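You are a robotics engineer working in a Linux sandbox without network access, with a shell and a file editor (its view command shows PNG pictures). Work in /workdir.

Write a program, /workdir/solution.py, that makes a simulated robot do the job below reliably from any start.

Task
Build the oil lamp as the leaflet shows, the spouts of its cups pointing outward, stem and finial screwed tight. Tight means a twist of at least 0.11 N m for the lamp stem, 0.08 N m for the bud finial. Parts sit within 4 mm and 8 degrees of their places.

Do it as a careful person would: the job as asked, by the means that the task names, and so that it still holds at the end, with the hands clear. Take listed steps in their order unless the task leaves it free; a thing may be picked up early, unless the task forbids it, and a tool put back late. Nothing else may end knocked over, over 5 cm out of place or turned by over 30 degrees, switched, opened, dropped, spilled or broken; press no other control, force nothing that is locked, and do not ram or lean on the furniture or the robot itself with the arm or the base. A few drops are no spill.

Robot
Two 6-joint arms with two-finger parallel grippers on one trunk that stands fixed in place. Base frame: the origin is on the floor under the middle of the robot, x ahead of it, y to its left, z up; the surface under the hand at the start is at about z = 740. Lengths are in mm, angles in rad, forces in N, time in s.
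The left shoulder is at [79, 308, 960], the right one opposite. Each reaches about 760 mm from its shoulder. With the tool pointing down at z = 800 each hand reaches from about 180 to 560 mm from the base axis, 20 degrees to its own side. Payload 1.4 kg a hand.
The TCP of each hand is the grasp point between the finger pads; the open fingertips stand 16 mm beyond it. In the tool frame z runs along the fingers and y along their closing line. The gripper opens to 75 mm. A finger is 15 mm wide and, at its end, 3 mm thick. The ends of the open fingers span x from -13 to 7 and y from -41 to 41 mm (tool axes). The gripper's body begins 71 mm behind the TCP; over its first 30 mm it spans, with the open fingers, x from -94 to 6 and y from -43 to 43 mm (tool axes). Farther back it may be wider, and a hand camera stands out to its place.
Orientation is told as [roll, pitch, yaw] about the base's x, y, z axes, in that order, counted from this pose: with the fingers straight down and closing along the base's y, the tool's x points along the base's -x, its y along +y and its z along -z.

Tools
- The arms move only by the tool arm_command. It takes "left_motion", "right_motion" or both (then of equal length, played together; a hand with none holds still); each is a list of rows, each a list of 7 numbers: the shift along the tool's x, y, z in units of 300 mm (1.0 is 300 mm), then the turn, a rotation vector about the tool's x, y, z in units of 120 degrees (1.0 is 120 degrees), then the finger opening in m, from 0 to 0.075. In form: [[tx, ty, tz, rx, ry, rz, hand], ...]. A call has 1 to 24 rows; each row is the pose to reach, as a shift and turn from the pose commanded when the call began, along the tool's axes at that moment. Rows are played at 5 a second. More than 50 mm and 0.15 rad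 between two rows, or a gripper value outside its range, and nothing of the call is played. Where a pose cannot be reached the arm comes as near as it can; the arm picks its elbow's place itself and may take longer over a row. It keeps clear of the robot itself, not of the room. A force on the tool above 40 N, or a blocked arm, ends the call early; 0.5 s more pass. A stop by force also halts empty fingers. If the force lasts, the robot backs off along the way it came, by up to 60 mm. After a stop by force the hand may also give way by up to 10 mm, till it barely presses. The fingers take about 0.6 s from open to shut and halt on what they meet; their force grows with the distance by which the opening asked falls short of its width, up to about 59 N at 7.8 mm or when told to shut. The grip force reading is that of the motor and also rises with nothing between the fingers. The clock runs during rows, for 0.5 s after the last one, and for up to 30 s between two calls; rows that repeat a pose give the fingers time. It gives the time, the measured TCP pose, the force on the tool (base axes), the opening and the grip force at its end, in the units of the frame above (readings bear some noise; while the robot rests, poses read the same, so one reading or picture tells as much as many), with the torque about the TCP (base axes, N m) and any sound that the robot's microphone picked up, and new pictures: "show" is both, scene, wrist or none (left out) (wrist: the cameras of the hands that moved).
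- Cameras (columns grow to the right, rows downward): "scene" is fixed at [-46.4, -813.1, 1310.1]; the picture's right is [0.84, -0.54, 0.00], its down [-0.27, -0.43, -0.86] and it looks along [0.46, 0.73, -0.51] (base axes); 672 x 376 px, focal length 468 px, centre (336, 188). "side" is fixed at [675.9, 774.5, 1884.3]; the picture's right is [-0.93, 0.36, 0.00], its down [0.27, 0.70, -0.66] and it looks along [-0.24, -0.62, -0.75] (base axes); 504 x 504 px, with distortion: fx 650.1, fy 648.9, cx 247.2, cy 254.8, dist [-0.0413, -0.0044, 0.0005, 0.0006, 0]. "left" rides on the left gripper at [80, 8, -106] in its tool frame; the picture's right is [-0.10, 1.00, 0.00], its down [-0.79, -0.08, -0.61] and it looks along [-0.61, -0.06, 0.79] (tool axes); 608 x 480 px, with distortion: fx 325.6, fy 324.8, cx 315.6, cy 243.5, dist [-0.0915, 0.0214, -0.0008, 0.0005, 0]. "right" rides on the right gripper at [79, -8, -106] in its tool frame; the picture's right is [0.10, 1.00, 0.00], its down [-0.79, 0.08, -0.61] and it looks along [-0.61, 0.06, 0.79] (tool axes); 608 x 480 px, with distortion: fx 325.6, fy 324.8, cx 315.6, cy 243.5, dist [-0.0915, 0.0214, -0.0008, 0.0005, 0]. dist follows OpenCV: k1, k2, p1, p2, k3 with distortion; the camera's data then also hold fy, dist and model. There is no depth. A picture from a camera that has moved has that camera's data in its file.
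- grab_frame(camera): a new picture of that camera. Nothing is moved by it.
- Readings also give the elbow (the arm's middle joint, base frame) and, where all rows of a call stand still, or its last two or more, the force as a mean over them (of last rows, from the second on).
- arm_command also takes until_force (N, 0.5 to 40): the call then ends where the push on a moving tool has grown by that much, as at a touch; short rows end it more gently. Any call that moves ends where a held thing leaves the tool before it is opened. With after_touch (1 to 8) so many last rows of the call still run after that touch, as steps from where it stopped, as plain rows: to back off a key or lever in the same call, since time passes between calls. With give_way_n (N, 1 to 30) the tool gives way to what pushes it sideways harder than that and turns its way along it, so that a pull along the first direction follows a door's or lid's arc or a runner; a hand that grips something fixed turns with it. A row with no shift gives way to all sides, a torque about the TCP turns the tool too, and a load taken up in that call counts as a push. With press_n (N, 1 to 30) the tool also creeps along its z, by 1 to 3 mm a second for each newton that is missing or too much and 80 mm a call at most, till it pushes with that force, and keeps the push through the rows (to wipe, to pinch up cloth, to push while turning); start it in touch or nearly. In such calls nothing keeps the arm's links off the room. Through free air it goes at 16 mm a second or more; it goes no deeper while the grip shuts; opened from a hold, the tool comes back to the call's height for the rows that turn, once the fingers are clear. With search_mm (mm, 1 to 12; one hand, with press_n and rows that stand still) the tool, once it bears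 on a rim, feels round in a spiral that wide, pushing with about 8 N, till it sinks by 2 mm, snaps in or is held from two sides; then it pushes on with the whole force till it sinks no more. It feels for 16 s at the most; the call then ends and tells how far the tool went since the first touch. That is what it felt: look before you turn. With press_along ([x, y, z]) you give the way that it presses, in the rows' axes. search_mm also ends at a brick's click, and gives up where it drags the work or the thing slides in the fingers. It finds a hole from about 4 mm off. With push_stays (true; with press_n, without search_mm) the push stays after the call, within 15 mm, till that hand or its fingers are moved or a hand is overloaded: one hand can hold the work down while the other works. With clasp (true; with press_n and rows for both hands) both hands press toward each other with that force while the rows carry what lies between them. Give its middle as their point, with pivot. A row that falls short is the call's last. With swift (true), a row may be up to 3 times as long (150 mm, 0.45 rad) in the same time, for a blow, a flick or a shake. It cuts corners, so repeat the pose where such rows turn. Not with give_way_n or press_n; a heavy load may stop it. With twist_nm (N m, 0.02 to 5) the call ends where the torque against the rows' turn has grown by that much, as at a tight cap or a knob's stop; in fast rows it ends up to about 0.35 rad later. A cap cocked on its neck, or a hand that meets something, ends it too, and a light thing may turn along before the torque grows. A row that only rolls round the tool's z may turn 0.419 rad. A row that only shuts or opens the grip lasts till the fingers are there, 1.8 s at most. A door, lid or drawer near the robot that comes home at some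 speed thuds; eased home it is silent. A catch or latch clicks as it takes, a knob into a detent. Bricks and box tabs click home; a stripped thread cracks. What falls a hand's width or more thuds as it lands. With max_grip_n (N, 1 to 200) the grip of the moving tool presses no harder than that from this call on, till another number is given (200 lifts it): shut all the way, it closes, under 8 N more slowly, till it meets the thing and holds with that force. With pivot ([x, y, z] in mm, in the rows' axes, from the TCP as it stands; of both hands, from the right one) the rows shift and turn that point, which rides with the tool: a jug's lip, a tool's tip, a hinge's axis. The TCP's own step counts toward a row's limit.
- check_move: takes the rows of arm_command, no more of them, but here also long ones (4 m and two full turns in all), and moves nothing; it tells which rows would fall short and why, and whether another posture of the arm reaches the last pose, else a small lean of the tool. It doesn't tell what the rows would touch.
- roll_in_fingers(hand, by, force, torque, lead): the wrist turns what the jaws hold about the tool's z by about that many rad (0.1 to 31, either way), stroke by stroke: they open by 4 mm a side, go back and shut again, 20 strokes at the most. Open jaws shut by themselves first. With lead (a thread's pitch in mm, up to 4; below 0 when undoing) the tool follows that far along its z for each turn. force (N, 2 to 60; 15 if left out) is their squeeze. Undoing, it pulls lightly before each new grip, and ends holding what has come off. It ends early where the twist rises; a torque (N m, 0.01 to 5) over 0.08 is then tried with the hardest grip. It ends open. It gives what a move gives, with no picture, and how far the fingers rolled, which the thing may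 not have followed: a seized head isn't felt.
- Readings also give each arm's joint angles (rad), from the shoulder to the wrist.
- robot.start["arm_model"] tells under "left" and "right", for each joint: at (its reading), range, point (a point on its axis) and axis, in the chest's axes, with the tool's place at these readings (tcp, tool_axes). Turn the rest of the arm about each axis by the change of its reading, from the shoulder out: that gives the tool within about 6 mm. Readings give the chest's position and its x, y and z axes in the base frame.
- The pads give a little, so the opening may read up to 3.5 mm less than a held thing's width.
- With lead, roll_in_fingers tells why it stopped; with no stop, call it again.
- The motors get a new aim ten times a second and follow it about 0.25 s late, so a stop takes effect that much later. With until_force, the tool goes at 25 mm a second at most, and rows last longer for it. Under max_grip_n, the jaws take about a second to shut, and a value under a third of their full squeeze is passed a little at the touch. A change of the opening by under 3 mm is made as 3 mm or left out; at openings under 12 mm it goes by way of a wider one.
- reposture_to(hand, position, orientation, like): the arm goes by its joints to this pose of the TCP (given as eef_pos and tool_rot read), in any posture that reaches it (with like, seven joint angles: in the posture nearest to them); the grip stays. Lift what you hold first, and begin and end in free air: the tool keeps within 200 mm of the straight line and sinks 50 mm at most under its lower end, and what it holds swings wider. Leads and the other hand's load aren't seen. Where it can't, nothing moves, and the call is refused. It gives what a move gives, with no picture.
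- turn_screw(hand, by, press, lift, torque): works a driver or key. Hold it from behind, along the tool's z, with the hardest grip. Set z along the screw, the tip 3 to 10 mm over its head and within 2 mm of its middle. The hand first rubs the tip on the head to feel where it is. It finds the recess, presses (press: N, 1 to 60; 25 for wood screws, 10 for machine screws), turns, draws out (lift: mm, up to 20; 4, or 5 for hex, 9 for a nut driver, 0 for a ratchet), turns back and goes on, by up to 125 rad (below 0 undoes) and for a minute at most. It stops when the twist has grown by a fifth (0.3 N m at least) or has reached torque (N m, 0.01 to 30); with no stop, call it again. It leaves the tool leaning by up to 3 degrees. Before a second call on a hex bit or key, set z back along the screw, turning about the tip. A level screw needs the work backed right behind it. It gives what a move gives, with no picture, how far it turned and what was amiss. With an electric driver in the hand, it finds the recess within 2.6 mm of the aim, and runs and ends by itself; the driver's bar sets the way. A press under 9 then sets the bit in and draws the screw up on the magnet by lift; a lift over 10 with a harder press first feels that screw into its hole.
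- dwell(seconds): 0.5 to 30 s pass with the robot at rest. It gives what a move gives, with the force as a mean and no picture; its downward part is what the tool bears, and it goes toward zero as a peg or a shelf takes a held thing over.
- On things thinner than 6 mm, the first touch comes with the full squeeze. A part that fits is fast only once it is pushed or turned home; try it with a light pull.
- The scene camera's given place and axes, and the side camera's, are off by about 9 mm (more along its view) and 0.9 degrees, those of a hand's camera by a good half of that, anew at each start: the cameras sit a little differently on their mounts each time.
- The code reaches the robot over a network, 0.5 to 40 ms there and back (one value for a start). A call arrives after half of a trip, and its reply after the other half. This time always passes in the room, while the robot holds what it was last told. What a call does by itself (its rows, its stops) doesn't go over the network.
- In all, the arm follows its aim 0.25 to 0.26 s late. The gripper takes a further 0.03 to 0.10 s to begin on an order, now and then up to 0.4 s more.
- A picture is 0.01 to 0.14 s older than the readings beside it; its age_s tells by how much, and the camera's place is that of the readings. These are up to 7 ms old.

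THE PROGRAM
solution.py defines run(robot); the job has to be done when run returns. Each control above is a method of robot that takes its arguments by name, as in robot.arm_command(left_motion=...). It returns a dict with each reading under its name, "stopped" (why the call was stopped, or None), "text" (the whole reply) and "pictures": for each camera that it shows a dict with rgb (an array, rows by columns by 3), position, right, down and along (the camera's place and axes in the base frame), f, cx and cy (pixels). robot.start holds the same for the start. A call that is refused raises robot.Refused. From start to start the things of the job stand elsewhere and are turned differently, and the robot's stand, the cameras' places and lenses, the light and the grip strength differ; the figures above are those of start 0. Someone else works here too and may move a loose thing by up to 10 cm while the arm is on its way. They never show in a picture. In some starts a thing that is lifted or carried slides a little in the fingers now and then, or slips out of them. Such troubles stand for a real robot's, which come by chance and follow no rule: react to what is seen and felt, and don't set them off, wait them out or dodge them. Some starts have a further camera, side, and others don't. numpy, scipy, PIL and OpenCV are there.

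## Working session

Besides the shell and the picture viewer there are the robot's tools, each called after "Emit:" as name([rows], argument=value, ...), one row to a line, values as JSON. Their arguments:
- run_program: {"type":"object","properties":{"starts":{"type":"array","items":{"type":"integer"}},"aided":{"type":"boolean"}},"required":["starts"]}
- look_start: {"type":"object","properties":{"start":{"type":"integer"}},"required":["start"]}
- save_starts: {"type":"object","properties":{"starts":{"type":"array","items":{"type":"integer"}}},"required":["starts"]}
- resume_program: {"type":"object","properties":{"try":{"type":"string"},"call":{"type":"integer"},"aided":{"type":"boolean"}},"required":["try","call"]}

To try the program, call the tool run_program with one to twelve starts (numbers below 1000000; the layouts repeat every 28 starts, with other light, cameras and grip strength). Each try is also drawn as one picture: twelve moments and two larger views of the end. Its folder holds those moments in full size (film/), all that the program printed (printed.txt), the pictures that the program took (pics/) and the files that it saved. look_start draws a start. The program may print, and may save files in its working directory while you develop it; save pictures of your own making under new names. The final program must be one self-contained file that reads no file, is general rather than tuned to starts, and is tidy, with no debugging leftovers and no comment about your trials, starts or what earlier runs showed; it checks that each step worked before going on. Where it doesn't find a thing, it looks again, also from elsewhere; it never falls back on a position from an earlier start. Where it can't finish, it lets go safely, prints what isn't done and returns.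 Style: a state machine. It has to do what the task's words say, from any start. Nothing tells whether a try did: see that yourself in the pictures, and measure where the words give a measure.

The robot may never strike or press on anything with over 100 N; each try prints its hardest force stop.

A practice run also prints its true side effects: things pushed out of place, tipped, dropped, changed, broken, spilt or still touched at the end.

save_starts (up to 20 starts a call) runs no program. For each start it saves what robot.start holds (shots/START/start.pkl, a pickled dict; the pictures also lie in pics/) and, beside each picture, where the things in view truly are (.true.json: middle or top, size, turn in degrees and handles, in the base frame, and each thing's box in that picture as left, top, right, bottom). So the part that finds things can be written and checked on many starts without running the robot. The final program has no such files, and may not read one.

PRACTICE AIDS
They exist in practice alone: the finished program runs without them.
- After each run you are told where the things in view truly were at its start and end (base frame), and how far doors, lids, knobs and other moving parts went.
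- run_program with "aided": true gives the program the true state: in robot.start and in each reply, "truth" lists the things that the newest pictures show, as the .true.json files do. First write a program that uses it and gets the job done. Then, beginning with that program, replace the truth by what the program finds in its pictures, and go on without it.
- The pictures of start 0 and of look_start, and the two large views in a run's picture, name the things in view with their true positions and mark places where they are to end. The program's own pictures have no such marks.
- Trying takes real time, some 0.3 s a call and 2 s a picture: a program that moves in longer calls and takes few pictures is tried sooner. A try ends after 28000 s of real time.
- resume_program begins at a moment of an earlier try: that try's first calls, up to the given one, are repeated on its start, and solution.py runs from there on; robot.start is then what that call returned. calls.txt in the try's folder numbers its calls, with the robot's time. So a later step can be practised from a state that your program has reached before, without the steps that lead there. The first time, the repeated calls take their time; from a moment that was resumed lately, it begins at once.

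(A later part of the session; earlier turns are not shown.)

```bash
cd /workdir && sed -n 60,650p solution.py
```

```text
def turn(vector, about=(0, 0, 0)):
    """Rotation by a rotation vector round a point."""
    rotation = Rotation.from_rotvec(np.reshape(vector, (-1, 3))).as_matrix().reshape(*np.shape(vector), 3)
    return frame(rotation, about - rotation @ np.asarray(about, float))


def spin(angle):
    return turn(np.multiply.outer(angle, Z))


def inv(pose):
    back = np.swapaxes(pose[..., :3, :3], -1, -2)
    return frame(back, -(back @ pose[..., :3, 3:])[..., 0])


def apply(pose, points):
    return np.asarray(points) @ np.swapaxes(pose[..., :3, :3], -1, -2) + (
        pose[..., None, :3, 3] if pose.ndim > 2 and np.ndim(points) > 1 else pose[..., :3, 3])


def nudge(step):
    """Pose of a small step: a shift and a rotation vector."""
    step = np.asarray(step, float)
    return frame(Rotation.from_rotvec(step[..., 3:]).as_matrix(), step[..., :3])


def step_of(pose):
    return np.concatenate([pose[..., :3, 3], Rotation.from_matrix(pose[..., :3, :3]).as_rotvec()], -1)


def lean_of(pose):
    """Angle between a pose's z axis and the vertical."""
    return np.arccos(np.clip(pose[..., 2, 2], -1, 1))


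def freedom(shifts, turns, axes=np.eye(4)):
    """Likely small steps of a body (6 x n): along and round the given axes, in the body's frame."""
    rotation, origin = axes[:3, :3], axes[:3, 3]
    basis = np.block([[rotation, np.cross(origin, rotation.T).T], [np.zeros((3, 3)), rotation]])
    size = np.r_[np.broadcast_to(shifts, 3), np.broadcast_to(turns, 3)]
    return (basis * size)[:, size > 0]


# ---------------------------------------------------------------------------------------------
# Meshes
# ---------------------------------------------------------------------------------------------

def loft(rings, cap=False):
    """Skin over rings of points that run counter-clockwise as seen from the last ring."""
    rings = np.asarray(rings, float)
    count, size = rings.shape[:2]
    i, j = np.mgrid[:count - 1, :size]
    a, b = i * size + j, i * size + (j + 1) % size
    faces = [np.stack(corners, -1).reshape(-1, 3) for corners in ((a, b, b + size), (a, b + size, a + size))]
    if cap:
        k = np.arange(1, size - 1)
        faces += [np.c_[0 * k, k + 1, k], np.c_[0 * k, k, k + 1] + (count - 1) * size]
    return rings.reshape(-1, 3), np.concatenate(faces)


def lathe(profile, sides=32, at=(0, 0, 0)):
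    """Turned body from a profile of (radius, height)."""
    around = toward(np.arange(sides) * 2 * np.pi / sides)
    return loft([max(r, 0.01) * around + z * Z + at for r, z in profile])


def rectangle(x0, x1, half_width, z):
    return np.array([[x0, -half_width, z], [x1, -half_width, z], [x1, half_width, z], [x0, half_width, z]])


def block(x0, x1, half_width, z0, z1):
    return loft([rectangle(x0, x1, half_width, z0), rectangle(x0, x1, half_width, z1)], cap=True)


def ribbon(path, thickness, width):
    """Bar of rectangular section along a path in the xz plane."""
    path = np.insert(np.asarray(path, float), 1, 0, axis=1)
    across = np.cross(unit(np.gradient(path, axis=0)), Y) * np.reshape(thickness, (-1, 1)) / 2
    side = Y * width / 2
    return loft(np.stack([path - across - side, path - across + side,
                          path + across + side, path + across - side], 1), cap=True)


def thinned(points, spacing):
    return points[np.unique(np.round(points / spacing), axis=0, return_index=True)[1]]


class Shape:
    """Triangle mesh that tells which of its edges show from a viewpoint."""

    def __init__(self, meshes, lines=(), crease=55, brass=True):
        starts = np.cumsum([0] + [len(points) for points, _ in meshes])
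        self.points = np.concatenate([points for points, _ in meshes])
        self.faces = np.concatenate([faces + start for (_, faces), start in zip(meshes, starts)])
        self.lines = np.array(lines, float).reshape(-1, 2, 3)
        self.brass = brass
        self.centre = (self.points.min(0) + self.points.max(0)) / 2
        self.radius = norm(self.points - self.centre).max()
        corners = self.points[self.faces]
        self.normals = unit(np.cross(corners[:, 1] - corners[:, 0], corners[:, 2] - corners[:, 0]))
        self.levels = (self.normals * corners[:, 0]).sum(1)
        edges = np.sort(np.stack([self.faces, np.roll(self.faces, -1, 1)], -1).reshape(-1, 2), 1)
        order = np.lexsort(edges.T)
        shared = np.flatnonzero((np.diff(edges[order], axis=0) == 0).all(1))
        sides = np.c_[order[shared], order[shared + 1]] // 3
        bend = np.prod(self.normals[sides], axis=1).sum(1)
        bent = bend < 0.9999
        self.edges, self.sides = edges[order[shared[bent]]], sides[bent]
        self.sharp = bend[bent] < np.cos(crease * DEG)

    def scatter(self, spacing):
        """Points about that far apart all over the surface."""
        corners = self.points[self.faces]
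        area = norm(np.cross(corners[:, 1] - corners[:, 0], corners[:, 2] - corners[:, 0]))
        faces = RNG.choice(len(area), int(4 * area.sum() / spacing ** 2), p=area / area.sum())
        points = np.r_[self.points, (RNG.dirichlet([1, 1, 1], len(faces))[..., None] * corners[faces]).sum(1)]
        return thinned(points, spacing)

    def skin(self):
        return self.scatter(4 if self.radius < 150 else 10)

    def fine_skin(self):
        return self.scatter(2)

    def outline(self, eye, spacing):
        """Points on silhouettes and creases, the edges' directions, and silhouettes' outward normals."""
        a, b = (self.normals @ eye > self.levels)[self.sides].T
        shown = np.flatnonzero((a != b) | (a & self.sharp))
        ends = np.concatenate([self.points[self.edges[shown]], self.lines])
        outward = np.concatenate([self.normals[self.sides[shown]].sum(1) * (a != b)[shown, None],
                                  np.zeros((len(self.lines), 3))])
        along, ray = ends[:, 1] - ends[:, 0], ends.mean(1) - eye
        size = norm(np.cross(along, ray)) / (ray * ray).sum(1) / spacing
        total = np.cumsum(size)
        marks = np.arange(0.5, total[-1])
        i = np.searchsorted(total, marks)
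        part = 1 - (total[i] - marks) / size[i]
        return ends[i, 0] + along[i] * part[:, None], unit(along[i]), outward[i]

    def hides(self, eye, points, depth=0.35):
        """Which of the points lie behind the mesh."""
        hidden = norm(np.cross(unit(points - eye), self.centre - eye)) < self.radius
        if hidden.any():
            facing = self.normals @ eye > self.levels
            corners = (self.points[self.faces[facing]] - eye).astype(np.float32)
            rays = (points[hidden] - eye).astype(np.float32)
            hit = rays @ self.normals[facing].T.astype(np.float32) < (
                self.levels[facing] - self.normals[facing] @ eye - depth).astype(np.float32)
            for i in range(3):
                hit &= rays @ np.cross(corners[:, i], corners[:, (i + 1) % 3]).T <= 0
            hidden[hidden] = hit.any(1)
        return hidden


# ---------------------------------------------------------------------------------------------
# The lamp's parts and the gripper
# ---------------------------------------------------------------------------------------------

TABLE, BOARD = 740.0, 749.0
HUB_TOP, SLOT_RADIUS, STUD_TOP = 78.2, 19.5, 113.0
PEG_AT, PAN_TOP, PEG_TOP = 72.3, 5.6, 14.2
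SLOTS = np.arange(5) * 72 * DEG
ON_PEG = shift(PEG_AT, 0, PAN_TOP - 0.6)

# Sections of a finger: z, front x, back x, thickness, and how far it stands back from the pad.
FINGER = np.array([(-61.85, 6.04, -90, 21.7, 4.2), (-47.1, 6.67, -61.1, 19.4, 2.95), (-10.7, 6.11, -29.75, 6.65, 1.05),
                   (2.77, 6.48, -16.46, 4.95, 0), (16, 6.24, -4.38, 2.77, 0)])


def base_shape():
    body = lathe([(0, 0), (62, 0), (62, 8.9), (21, 26), (12.5, 40), (12.5, 42), (15.8, 45), (15.8, 48), (12, 52),
                  (12, 61.2), (30, 61.2), (30, HUB_TOP), (11, HUB_TOP), (11, 86.8), (3.1, 86.8),
                  (3.1, STUD_TOP), (0, STUD_TOP)], 48)
    mouths = [apply(spin(angle), rectangle(14.85, 25.05, 4.12, HUB_TOP + 0.01)) for angle in SLOTS]
    return Shape([body], [(mouth[i - 1], mouth[i]) for mouth in mouths for i in range(4)], crease=60)


def arm_shape():
    """The origin is where the tenon meets the shoulder, and x runs out to the peg."""
    bar = ribbon([(-4.7, 4.1), (7.5, 4.1), (10.5, 4.1), (13.6, 3.9), (16.7, 2.9), (19.4, 1), (21.3, -1.3), (23, -4),
                  (24.8, -7), (27.3, -10.7), (30.4, -14.2), (34.2, -17.2), (38.5, -19.1), (43, -20), (47.8, -20.2),
                  (52.5, -19.6), (57, -18.2), (61.2, -16.2), (64.9, -13.3), (68.2, -9.7), (70.6, -5.9),
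                  (71.6, -2.5), (71.6, 3.6)], 8.15, 8.15)
    scroll = lathe([(4.2, -4.1), (7.6, -4.1), (7.6, 4.1), (4.2, 4.1), (4.2, -4.1)], 20)
    return Shape([bar, (apply(shift(47.3, 0, -10) @ turn(X * np.pi / 2), scroll[0]), scroll[1]),
                  lathe([(0, 1.6), (5, 1.6), (11, 3.6), (11, PAN_TOP), (0, PAN_TOP)], 24, (PEG_AT, 0, 0)),
                  block(PEG_AT - 3.25, PEG_AT + 3.25, 3.25, PAN_TOP, PEG_TOP), block(-4.7, 4.9, 3.9, -15.5, 0.5)])


def cup_shape():
    """The spout points along x."""
    angles = np.r_[np.arange(-40, 40, 5), np.arange(40, 320, 10)] * DEG
    spout = 7.5 * np.exp(-(wrap(angles) / (17.6 * DEG)) ** 2)
    profile = [(0.01, 0, 0), (10.75, 0, 0), (10.75, 8.2, 0), (20.25, 18.1, 0.36), (21, 27, 1), (19.3, 27, 1),
               (18.55, 19.1, 0.36), (14, 15, 0), (0.01, 15, 0)]
    return Shape([loft([(r + part * spout)[:, None] * toward(angles) + z * Z for r, z, part in profile])])


def finger_shape(opening):
    points, faces = loft([np.array([[back, 0, z], [front, 0, z], [front, thick, z], [back, min(thick, 6), z]])
                          + Y * (opening / 2 + relief) for z, front, back, thick, relief in FINGER], cap=True)
    return Shape([(points, faces), (points * [1, -1, 1], faces[:, ::-1])], crease=60, brass=False)


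BASE, ARM, CUP = base_shape(), arm_shape(), cup_shape()
COLLAR = Shape([lathe([(4.3, 0), (26.2, 0), (26.2, 2.7), (12.9, 5.4), (12.2, 16), (4.3, 16), (4.3, 0)])])
DISH = Shape([lathe([(3.1, 0), (24, 0), (42.1, 12.8), (27, 4), (9.7, 2.9), (8.9, 24), (3.1, 24), (3.1, 0)], 48)])
STEM = Shape([lathe([(0, 0), (12.9, 0), (12.9, 14.1), (8, 17.7), (11.8, 28), (11.8, 30.3), (6.9, 46.1), (6.8, 51.1),
                     (10.9, 54), (10.9, 57.2), (2.6, 57.2), (2.6, 88.8), (1.8, 89.7), (0, 89.7)], 24)])
FINIAL = Shape([lathe([(0, 0), (11, 0), (11, 10.9), (6.4, 13.2), (6.4, 14.6), (10.8, 22.3), (10.8, 25.2), (0.3, 43),
                       (0, 43)], 24)])
# The room that the finished lamp takes above its foot, however it is turned.
CROWN = Shape([lathe([(12, 54), (75, 54), (103, 80), (120, 111), (71, 111), (71, 92), (26, 92), (13, 103), (13, 160),
                      (42, 172), (9, 184), (0, 193)])])


# ---------------------------------------------------------------------------------------------
# How each kind of part lies, is held and is seated
# ---------------------------------------------------------------------------------------------

DOWN = np.diag([-1.0, 1.0, -1.0, 1.0])
ROLLS = np.arange(-180, 180, 15) * DEG
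BRASS_WEIGHT = 8.3e-5
OVERTURNED = 130 * DEG


def standing(place):
    """Pose of the base on the board, from its place (x, y, turn)."""
    return shift(place * [1, 1, 0] + BOARD * Z) @ spin(place[..., 2])


def place_of(pose):
    return np.r_[apply(pose, 70 * Z)[:2], heading(pose[:3, 0])]


def hold(point, pitch, beyond):
    """Tool pose in a part's frame, leaning toward -x, with the fingertips so far beyond the point.

    The camera is on the tool's lower side where the pitch (in degrees) is above 0, else on its upper side.
    """
    return shift(point) @ spin(np.pi * (pitch < 0)) @ turn(-pitch * DEG * Y) @ DOWN @ shift(1.5, 0, beyond - 16)


def holds_above(point, width, drop, pitches):
    """Holds whose lowest fingertip corner stays that far under the point: (pose, width, cost in fitting)."""
    return [(hold(point, p, min(drop, (drop - 6.3 * abs(np.sin(p * DEG))) / np.cos(p * DEG))), width, (p / 25) ** 2)
            for p in pitches]


def holds_across(point, width, pitches):
    """Holds on a part that lies on its side.

    The steeper ones serve only to lay it elsewhere. A camera on the upper side looks along the part and sees it badly.
    """
    return [(hold(point, side * p, 6.5), width, cost if p < 50 else np.inf)
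            for p in pitches for side, cost in ((1, 1.5), (-1, 7))]


def pan_holds():
    """Holds across an arm's pan, for an arm that lies on its side or stands far off."""
    slants = [(90, side * p) for p in (32, 39, 46, 62, 78, 100) for side in (1, -1)] + [(30, 51), (30, 56)]
    return [(shift(PEG_AT, 0, 4.6) @ spin(way * azimuth * DEG) @ hold((0, 0, 0), p, 7), 22,
             2.5 if abs(p) < 50 else np.inf) for azimuth, p in slants for way in (1, -1)]


def tipped(*leans):
    return turn(np.multiply.outer(leans, Y) * DEG)


class Kind:
    """A kind of part: its seats on the lamp, how it may lie, and the holds that the fingers can take on it.

    From the mouth of its seat the part's tip sinks by depth, of which thread is screwed; below home it is in.
    Rests are the turns in which it can be set down, and falls those in which it may be found besides.
    Rolls are the turns of a hold round the part's axis, with their costs; without them the part is round.
    The waist is the height of a place on the axis that can be gripped from any side while the part lies.
    """

    def __init__(self, name, shape, holds, seats=(), depth=0, thread=0, tip=(0, 0, 0), rests=(), falls=(), rolls=None,
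                 waist=None):
        self.name, self.shape, self.waist = name, shape, waist
        self.seats, self.rests, self.falls = (np.reshape(poses, (-1, 4, 4)) for poses in (seats, rests, falls))
        self.count, self.depth, self.thread, self.tip = len(self.seats), depth, thread, np.array(tip, float)
        self.home = min(thread + 3, (thread + depth) / 2)
        self.holds, self.widths, self.hold_costs = map(np.array, zip(*holds))
        self.round = rolls is None
        self.rolls, self.roll_costs = (ROLLS, 0 * ROLLS) if self.round else map(np.array, rolls)
        self.grasps = spin(self.rolls)[None] @ self.holds[:, None]
        self.balls = np.insert(thinned(shape.skin, 10), 3, 4, axis=1)
        self.weight = abs(np.linalg.det(shape.points[shape.faces]).sum()) / 6 * BRASS_WEIGHT

    def tip_offset(self, pose):
        """How far the tip is from its place, for a pose in the seat's frame."""
        return apply(pose, self.tip) - self.tip

    def resting(self, turns, spots):
        """Poses with these turns in which the part's middle is over the spots and it touches their level."""
        lowest = (turns[..., 2, :3] @ self.shape.points.T).min(-1)
        middle = apply(turns, self.shape.centre)
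        return shift(spots - middle * [1, 1, 0] - lowest[..., None] * Z) @ turns


PITCHES, STEEP, ACROSS = (0, 5, 10, 15, 20, 25, 30, 38), (0, 8, 16, 24, 32, 42), (40, 44, 48, 70, 90, 110, 122)
< truncated lines 307-321 >
...            rests=tipped(0), falls=tipped(165))
FINIALS = Kind("finial", FINIAL, holds_above((0, 0, 17), 22, 13, STEEP) + holds_across((0, 0, 21), 22, ACROSS),
               shift(0, 0, 184), 8.6, 5.5, rests=tipped(0, 90), waist=21)
# The ways in which the finial can come to rest in the dish: pointing out, at a slant, along the rim, or upright.
IN_DISH = spin(ROLLS)[:, None] @ np.array(
    [shift(radius, 0, height) @ spin(slant * DEG) @ turn(lean * DEG * Y) @ shift(0, 0, -15)
     for radius, height, slant, lean in ((26, 19, 0, 74), (25, 17, 45, 78), (25, 17, -45, 78), (21, 16, 90, 90),
                                         (21, 16, -90, 90), (21, 19, 0, 0))])
LEANS = np.array([spin(k * 2 * np.pi / count) @ tipped(lean)[0]
                  for lean, count in ((0, 1), (22, 6), (45, 10), (68, 12)) for k in range(count)])
SLANTS = spin(ROLLS)[:, None] @ np.array([hold((0, 0, 0), p, 6.5) for p in (-43, -36, -25, 0, 25, 36, 43, 46, 48)])
LEAFLET_ORDER = (ARMS, COLLARS, STEMS, CUPS, DISHES, FINIALS)


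@functools.lru_cache(64)
def gripper_balls(opening):
    """Balls (x, y, z, radius) that fill the gripper, its camera and the wrist."""
    balls = []
    for z in (14, 8, 1, -8, -19, -32, -47, -58):
        _, front, back, thick, relief = (np.interp(z, FINGER[:, 0], column) for column in FINGER.T)
        radius = max(thick / 2, 2)
        count = int((front - back) / (2 * radius + 4)) + 1
        for x, r in np.linspace([front - radius, radius], [back + min(radius, 4), min(radius, 4)], count + 1):
            balls += [(x, side * (opening / 2 + relief + r), z, r) for side in (1, -1)]
    balls += [(x, y, -87, 20) for x in (-76, -44, -12) for y in (-36, 0, 36)]
    balls += [(-44, 0, -125, 36), (-44, 0, -180, 38), (-44, 0, -235, 50), (15, 0, -120, 14), (48, 0, -120, 14),
              (87, 0, -116, 21)]
    return np.array(balls)


# ---------------------------------------------------------------------------------------------
# Matching meshes to pictures
# ---------------------------------------------------------------------------------------------

NEAREST = 65.0
Fit = namedtuple("Fit", "pose score information count")
Materials = namedtuple("Materials", "felt white metal hidden")


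class View:
    """A picture with its camera model and the camera's pose."""

    def __init__(self, picture):
        self.rgb = picture["rgb"]
        self.size = np.array(self.rgb.shape[1::-1])
        self.focal = np.array([picture["f"], picture.get("fy", picture["f"])])
        self.middle = np.array([picture["cx"], picture["cy"]]) - 0.5
        self.dist = np.array(picture.get("dist", np.zeros(5)), float)
        axes = Rotation.from_matrix(np.c_[picture["right"], picture["down"], picture["along"]])
        self.pose = self.given = frame(axes.as_matrix(), picture["position"])
        self.hand = self.joints = self.tool = self.opening = None
        self.blockers = []
        self.last_row = self.size[1]

    def tints(self):
        """How red, how yellow and how light each pixel is."""
        soft = cv2.GaussianBlur(self.rgb.astype(np.float32), (0, 0), 0.7)
        return *(np.log((soft[..., k] + 10) / (soft[..., k + 1] + 10)) for k in (0, 1)), soft[..., 1]

    @functools.lru_cache(3)
    def features(self):
        """The channels in which edges are sought."""
        _, yellow, light = self.tints()
        yellow = np.minimum(yellow + 0.5 * np.clip((light - 205) / 30, 0, 1), 0.5)
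        return np.dstack([cv2.GaussianBlur(16 * np.sqrt(self.rgb.astype(np.float32) + 8), (0, 0), 0.7), 130 * yellow])

    def pixels(self, local):
        """Pixels of points given in the camera's frame."""
        depth = np.maximum(local[..., 2], 1)
        x, y = local[..., 0] / depth, local[..., 1] / depth
        k1, k2, p1, p2, k3 = self.dist
        r = np.minimum(x * x + y * y, 4)
        gain = 1 + r * (k1 + r * (k2 + r * k3))
        return np.stack([x * gain + 2 * p1 * x * y + p2 * (r + 2 * x * x),
                         y * gain + 2 * p2 * x * y + p1 * (r + 2 * y * y)], -1) * self.focal + self.middle

    def project(self, points):
        return self.pixels(apply(inv(self.pose), points))

    def inside(self, pixels, margin=4):
        return (pixels > margin).all(-1) & (pixels < [self.size[0] - 1 - margin, self.last_row - 1 - margin]).all(-1)

    def on_plane(self, pixels, z):
        """Where the rays through these pixels meet a level plane."""
        matrix = np.r_[np.c_[np.diag(self.focal), self.middle], [Z]]
        flat = cv2.undistortPoints(np.array(pixels, float).reshape(-1, 1, 2), matrix, self.dist)[:, 0]
        rays = np.c_[flat, np.ones(len(flat))] @ self.pose[:3, :3].T
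        return self.pose[:3, 3] + rays * (z - self.pose[2, 3]) / np.minimum(rays[:, 2:], -0.02)

    def silhouette(self, shapes):
        """Mask of the pixels that these (shape, pose) cover."""
        mask = np.zeros(self.rgb.shape[:2], np.uint8)
        for shape, pose in shapes:
            local = apply(inv(self.pose) @ pose, shape.points)
            facing = shape.normals @ apply(inv(pose), self.pose[:3, 3]) > shape.levels
            faces = shape.faces[facing & (local[shape.faces, 2] > 20).all(1)]
            for corners in np.round(4 * self.pixels(local)).clip(-1e5, 1e5).astype(np.int32)[faces]:
                cv2.fillConvexPoly(mask, corners, 1, shift=2)
        return mask > 0

    def materials(self):
        red, yellow, light = self.tints()
        felt = (red > 0.27) & (yellow < 0.1) & (light > 35)
        yellow -= np.median(yellow[felt]) + 0.02 if felt.sum() > 5000 else 0
        hidden = grown(self.silhouette(self.blockers), 4)
        hidden[self.last_row:] = True
        white = (light > 150) & (yellow < 0.13) & (red < 0.13)
        brass = ((yellow > 0.33) | (yellow - red > 0.15) & (yellow > 0.2)) & (light > 40)
        mirrored = (yellow > 0.17) & (red > 0.42) | (light > 190) & (red < 0.1)
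        metal = grown(grown(brass | mirrored, 2), -2)
        return Materials(*(mask & ~hidden for mask in (felt, white, metal)), hidden)

    def ground_of(self, mask, z, stride=3):
        """Points on a level plane that the mask's pixels show."""
        pixels = np.argwhere(mask[::stride, ::stride])[:, ::-1] * stride
        return self.on_plane(pixels, z) if len(pixels) else np.zeros((0, 3))

    def sample(self, mask, points):
        """The mask's values where these points show; False outside the picture."""
        pixels = self.project(points)
        columns, rows = np.round(pixels.clip(0, self.size - 1)).astype(int).T
        return mask[rows, columns] & self.inside(pixels)


def grown(mask, pixels):
    disc = cv2.getStructuringElement(cv2.MORPH_ELLIPSE, (2 * abs(pixels) + 1,) * 2)
    return (cv2.dilate if pixels > 0 else cv2.erode)(mask.astype(np.uint8), disc) > 0


def blobs(mask, least):
    """The mask's connected pieces of at least so many pixels, the largest first."""
    _, labels, stats, _ = cv2.connectedComponentsWithStats(mask.astype(np.uint8))
    return [labels == k + 1 for k in np.argsort(-stats[1:, 4]) if stats[k + 1, 4] >= least]


class Contour:
    """The edges that a view should show of a shape, or of a rigid group of (shape, pose), and those it does show."""

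    def __init__(self, view, body, pose, others=(), spacing=3):
        self.view, self.local = view, inv(view.pose) @ pose
        members = [(body, np.eye(4))] if isinstance(body, Shape) else body
        eye = inv(self.local)[:3, 3]
        outlines = [(place, *shape.outline(apply(inv(place), eye), spacing / view.focal[0]))
                    for shape, place in members]
        points = np.concatenate([apply(place, points) for place, points, _, _ in outlines])
        along = np.concatenate([along @ place[:3, :3].T for place, _, along, _ in outlines])
        outward = np.concatenate([outward @ place[:3, :3].T for place, _, _, outward in outlines])
        seen = apply(self.local, points)
        keep = (seen[:, 2] > NEAREST) & view.inside(view.pixels(seen))
        for shape, place in [*members, *((other, inv(pose) @ place) for other, place in [*view.blockers, *others])]:
            back = inv(place)
            keep[keep] = ~shape.hides(apply(back, eye), apply(back, points[keep]))
        self.points, self.seen = points[keep], seen[keep]
        self.pixels = view.pixels(self.seen)
        self.normals = unit(self.motion(along[keep])) @ [[0, -1], [1, 0]]
        side = (self.motion(outward[keep]) * self.normals).sum(1)
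        self.normals[side < 0] *= -1
        self.rim = (side != 0) & members[0][0].brass

    def __len__(self):
        return len(self.points)

    def motion(self, directions):
        return (self.view.pixels(self.seen + 0.01 * directions @ self.local[:3, :3].T) - self.pixels) / 0.01

    def jacobian(self):
        """Pixels across the edge for each unit of a small step of the shape."""
        slide = np.stack([(self.motion(axis) * self.normals).sum(1) for axis in (X, Y, Z)], 1)
        return np.c_[slide, np.cross(self.points, slide)]

    def edges(self, reach):
        """Offsets and weights of the picture's edges across the contour; brass ending counts most."""
        offsets = np.arange(-reach - 0.5, reach + 0.75, 0.5)
        grid = self.pixels[:, None] + offsets[:, None] * self.normals[:, None]
        sideways = (self.normals @ [[0, 1], [-1, 0]])[:, None]
        values = sum(cv2.remap(self.view.features(), (grid + k * sideways).astype(np.float32), None,
                               cv2.INTER_LINEAR, borderMode=cv2.BORDER_REPLICATE) for k in (-1.2, 0, 1.2)) / 3
        slope = values[:, 2:] - values[:, :-2]
        fading = np.maximum(-slope[..., 3], 0) * self.rim[:, None]
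        strength = np.hypot(norm(slope[..., :3]), fading)
        a, b, c, fading = strength[:, :-2], strength[:, 1:-1], strength[:, 2:], fading[:, 1:-1]
        peak = (b > a) & (b >= c)
        offsets = offsets[2:-2] + 0.25 * peak * (a - c) / np.minimum(a - 2 * b + c, -1e-6)
        plain = np.where(self.rim[:, None], 0.6, 1)
        weights = peak * b * b / (b * b + 100) * (plain + (1 - plain) * fading ** 2 / (fading ** 2 + 64))
        best = np.argsort(-weights, 1)[:, :max(4, int(0.8 * reach))]
        return np.take_along_axis(offsets, best, 1), np.take_along_axis(weights, best, 1)


def nearest_edges(offsets, weights, guess, blur):
    """Expected offset of each contour point, and how far it can be trusted."""
    likely = weights * np.exp(-0.5 * ((offsets - guess[:, None]) / blur) ** 2)
    total = likely.sum(1)
    trust = total / (total + 0.15) * np.minimum(2 * likely.max(1) + 0.2, 1)
    return (likely * offsets).sum(1) / (total + 1e-9), 0.3 * trust / blur ** 2


def agreement(offsets, weights, guess=0, blur=0.8):
    return (weights * np.exp(-0.5 * ((offsets - np.reshape(guess, (-1, 1))) / blur) ** 2)).max(1)


def search(contour, modes):
    """Best mix of the modes for a contour, by a swarm that narrows step by step."""
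    effect = contour.jacobian() @ modes
    reach = float(np.clip(np.ceil(2.5 * norm(effect).max()), 5, 45))
    offsets, weights = (part.astype(np.float32) for part in contour.edges(reach))
    grid = np.arange(-reach, reach + 0.1, 0.25, dtype=np.float32)
    rows = np.arange(len(effect), dtype=np.int32) * len(grid)
    size = modes.shape[1]
    shake = np.linalg.cholesky(np.linalg.inv(effect.T @ effect / len(effect) + 4 * np.eye(size)))
    swarm = RNG.normal(size=(min(3000, 40 * 3 ** size), size))
    for blur, keep, children in ((2.0, 80, 10), (1.4, 50, 10), (1.0, 25, 14), (0.8, 8, 25), (0.7, 1, 0)):
        table = functools.reduce(np.maximum, (weight[:, None] * np.exp(-0.5 * ((offset[:, None] - grid) / blur) ** 2)
                                              for offset, weight in zip(offsets.T, weights.T)))
        table[:, [0, -1]] = 0
        for spread in (0.5, 0.35):
            moved = swarm.astype(np.float32) @ effect.T.astype(np.float32)
            cells = np.clip((moved + reach) * 4 + 0.5, 0, len(grid) - 1).astype(np.int32) + rows
            merit = table.ravel()[cells].mean(1) - 0.004 * (swarm ** 2).sum(1)
            swarm = swarm[np.argsort(-merit)[:keep]]
            jitter = RNG.normal(size=(len(swarm) * children, size)) @ shake.T * blur * spread
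            swarm = np.concatenate([swarm, np.repeat(swarm, children, 0) + jitter])
    return swarm[0]


def fit(view, body, guess, modes, others=(), searches=1):
    """Pose of a body near a guess, where modes (see freedom) tell how far off the guess may be."""
    mix = np.zeros(modes.shape[1])
    for attempt in range(searches):
        contour = Contour(view, body, guess @ nudge(modes @ mix), others, 4)
        if len(contour) >= 10:
            mix += search(contour, modes / 2 ** attempt) / 2 ** attempt
    for blur in (1.2, 0.9, 0.7):
        contour = Contour(view, body, guess @ nudge(modes @ mix), others)
        if len(contour) < 10:
            return Fit(guess, 0.0, np.zeros((6, 6)), 0)
        offsets, weights = contour.edges(4)
        jacobian = contour.jacobian()
        effect, change = jacobian @ modes, np.zeros(len(mix))
        for _ in range(6):
            wanted, trust = nearest_edges(offsets, weights, effect @ change, blur)
            change = np.linalg.solve((effect.T * trust) @ effect + np.eye(len(mix)), effect.T @ (trust * wanted) - mix)
        mix += change
    score = agreement(offsets, weights, effect @ change).mean()
    return Fit(guess @ nudge(modes @ mix), score, (jacobian.T * trust) @ jacobian, len(contour))


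def overlay(view, points, spacing, poses, evidence, blob):
    """Slides the outline of points, in each pose, to where it covers the most evidence round a blob.

    Gives the poses, moved level, and the evidence that each covers.
    """
    middles = apply(poses, points.mean(0))
    cell = 1.25 * spacing * view.focal[0] / apply(inv(view.pose), middles[0])[2]
    spreads = [np.round((view.project(apply(pose, points)) - centre) / cell).clip(-200, 200).astype(np.int16)
               for pose, centre in zip(poses, view.project(middles))]
    reach = int(max(abs(spread).max() for spread in spreads))
    field = np.pad(cv2.resize(evidence, None, fx=1 / cell, fy=1 / cell, interpolation=cv2.INTER_AREA), reach + 2)
    left, top, width, height = (np.array(cv2.boundingRect(blob.astype(np.uint8))) / cell).astype(int)
    field = field[top:top + height + 2 * reach + 5, left:left + width + 2 * reach + 5]
    moved, merits = [], []
    for pose, middle, spread in zip(poses, middles, spreads):
        outline = np.zeros((2 * reach + 1,) * 2, np.float32)
        outline[spread[:, 1] + reach, spread[:, 0] + reach] = 1
        _, merit, _, place = cv2.minMaxLoc(cv2.matchTemplate(field, outline, cv2.TM_CCORR))
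        moved.append(shift(view.on_plane((np.add(place, [left, top]) - 1.5) * cell, middle[2])[0] - middle) @ pose)
        merits.append(merit * cell ** 2)
    return np.array(moved), np.array(merits)
```

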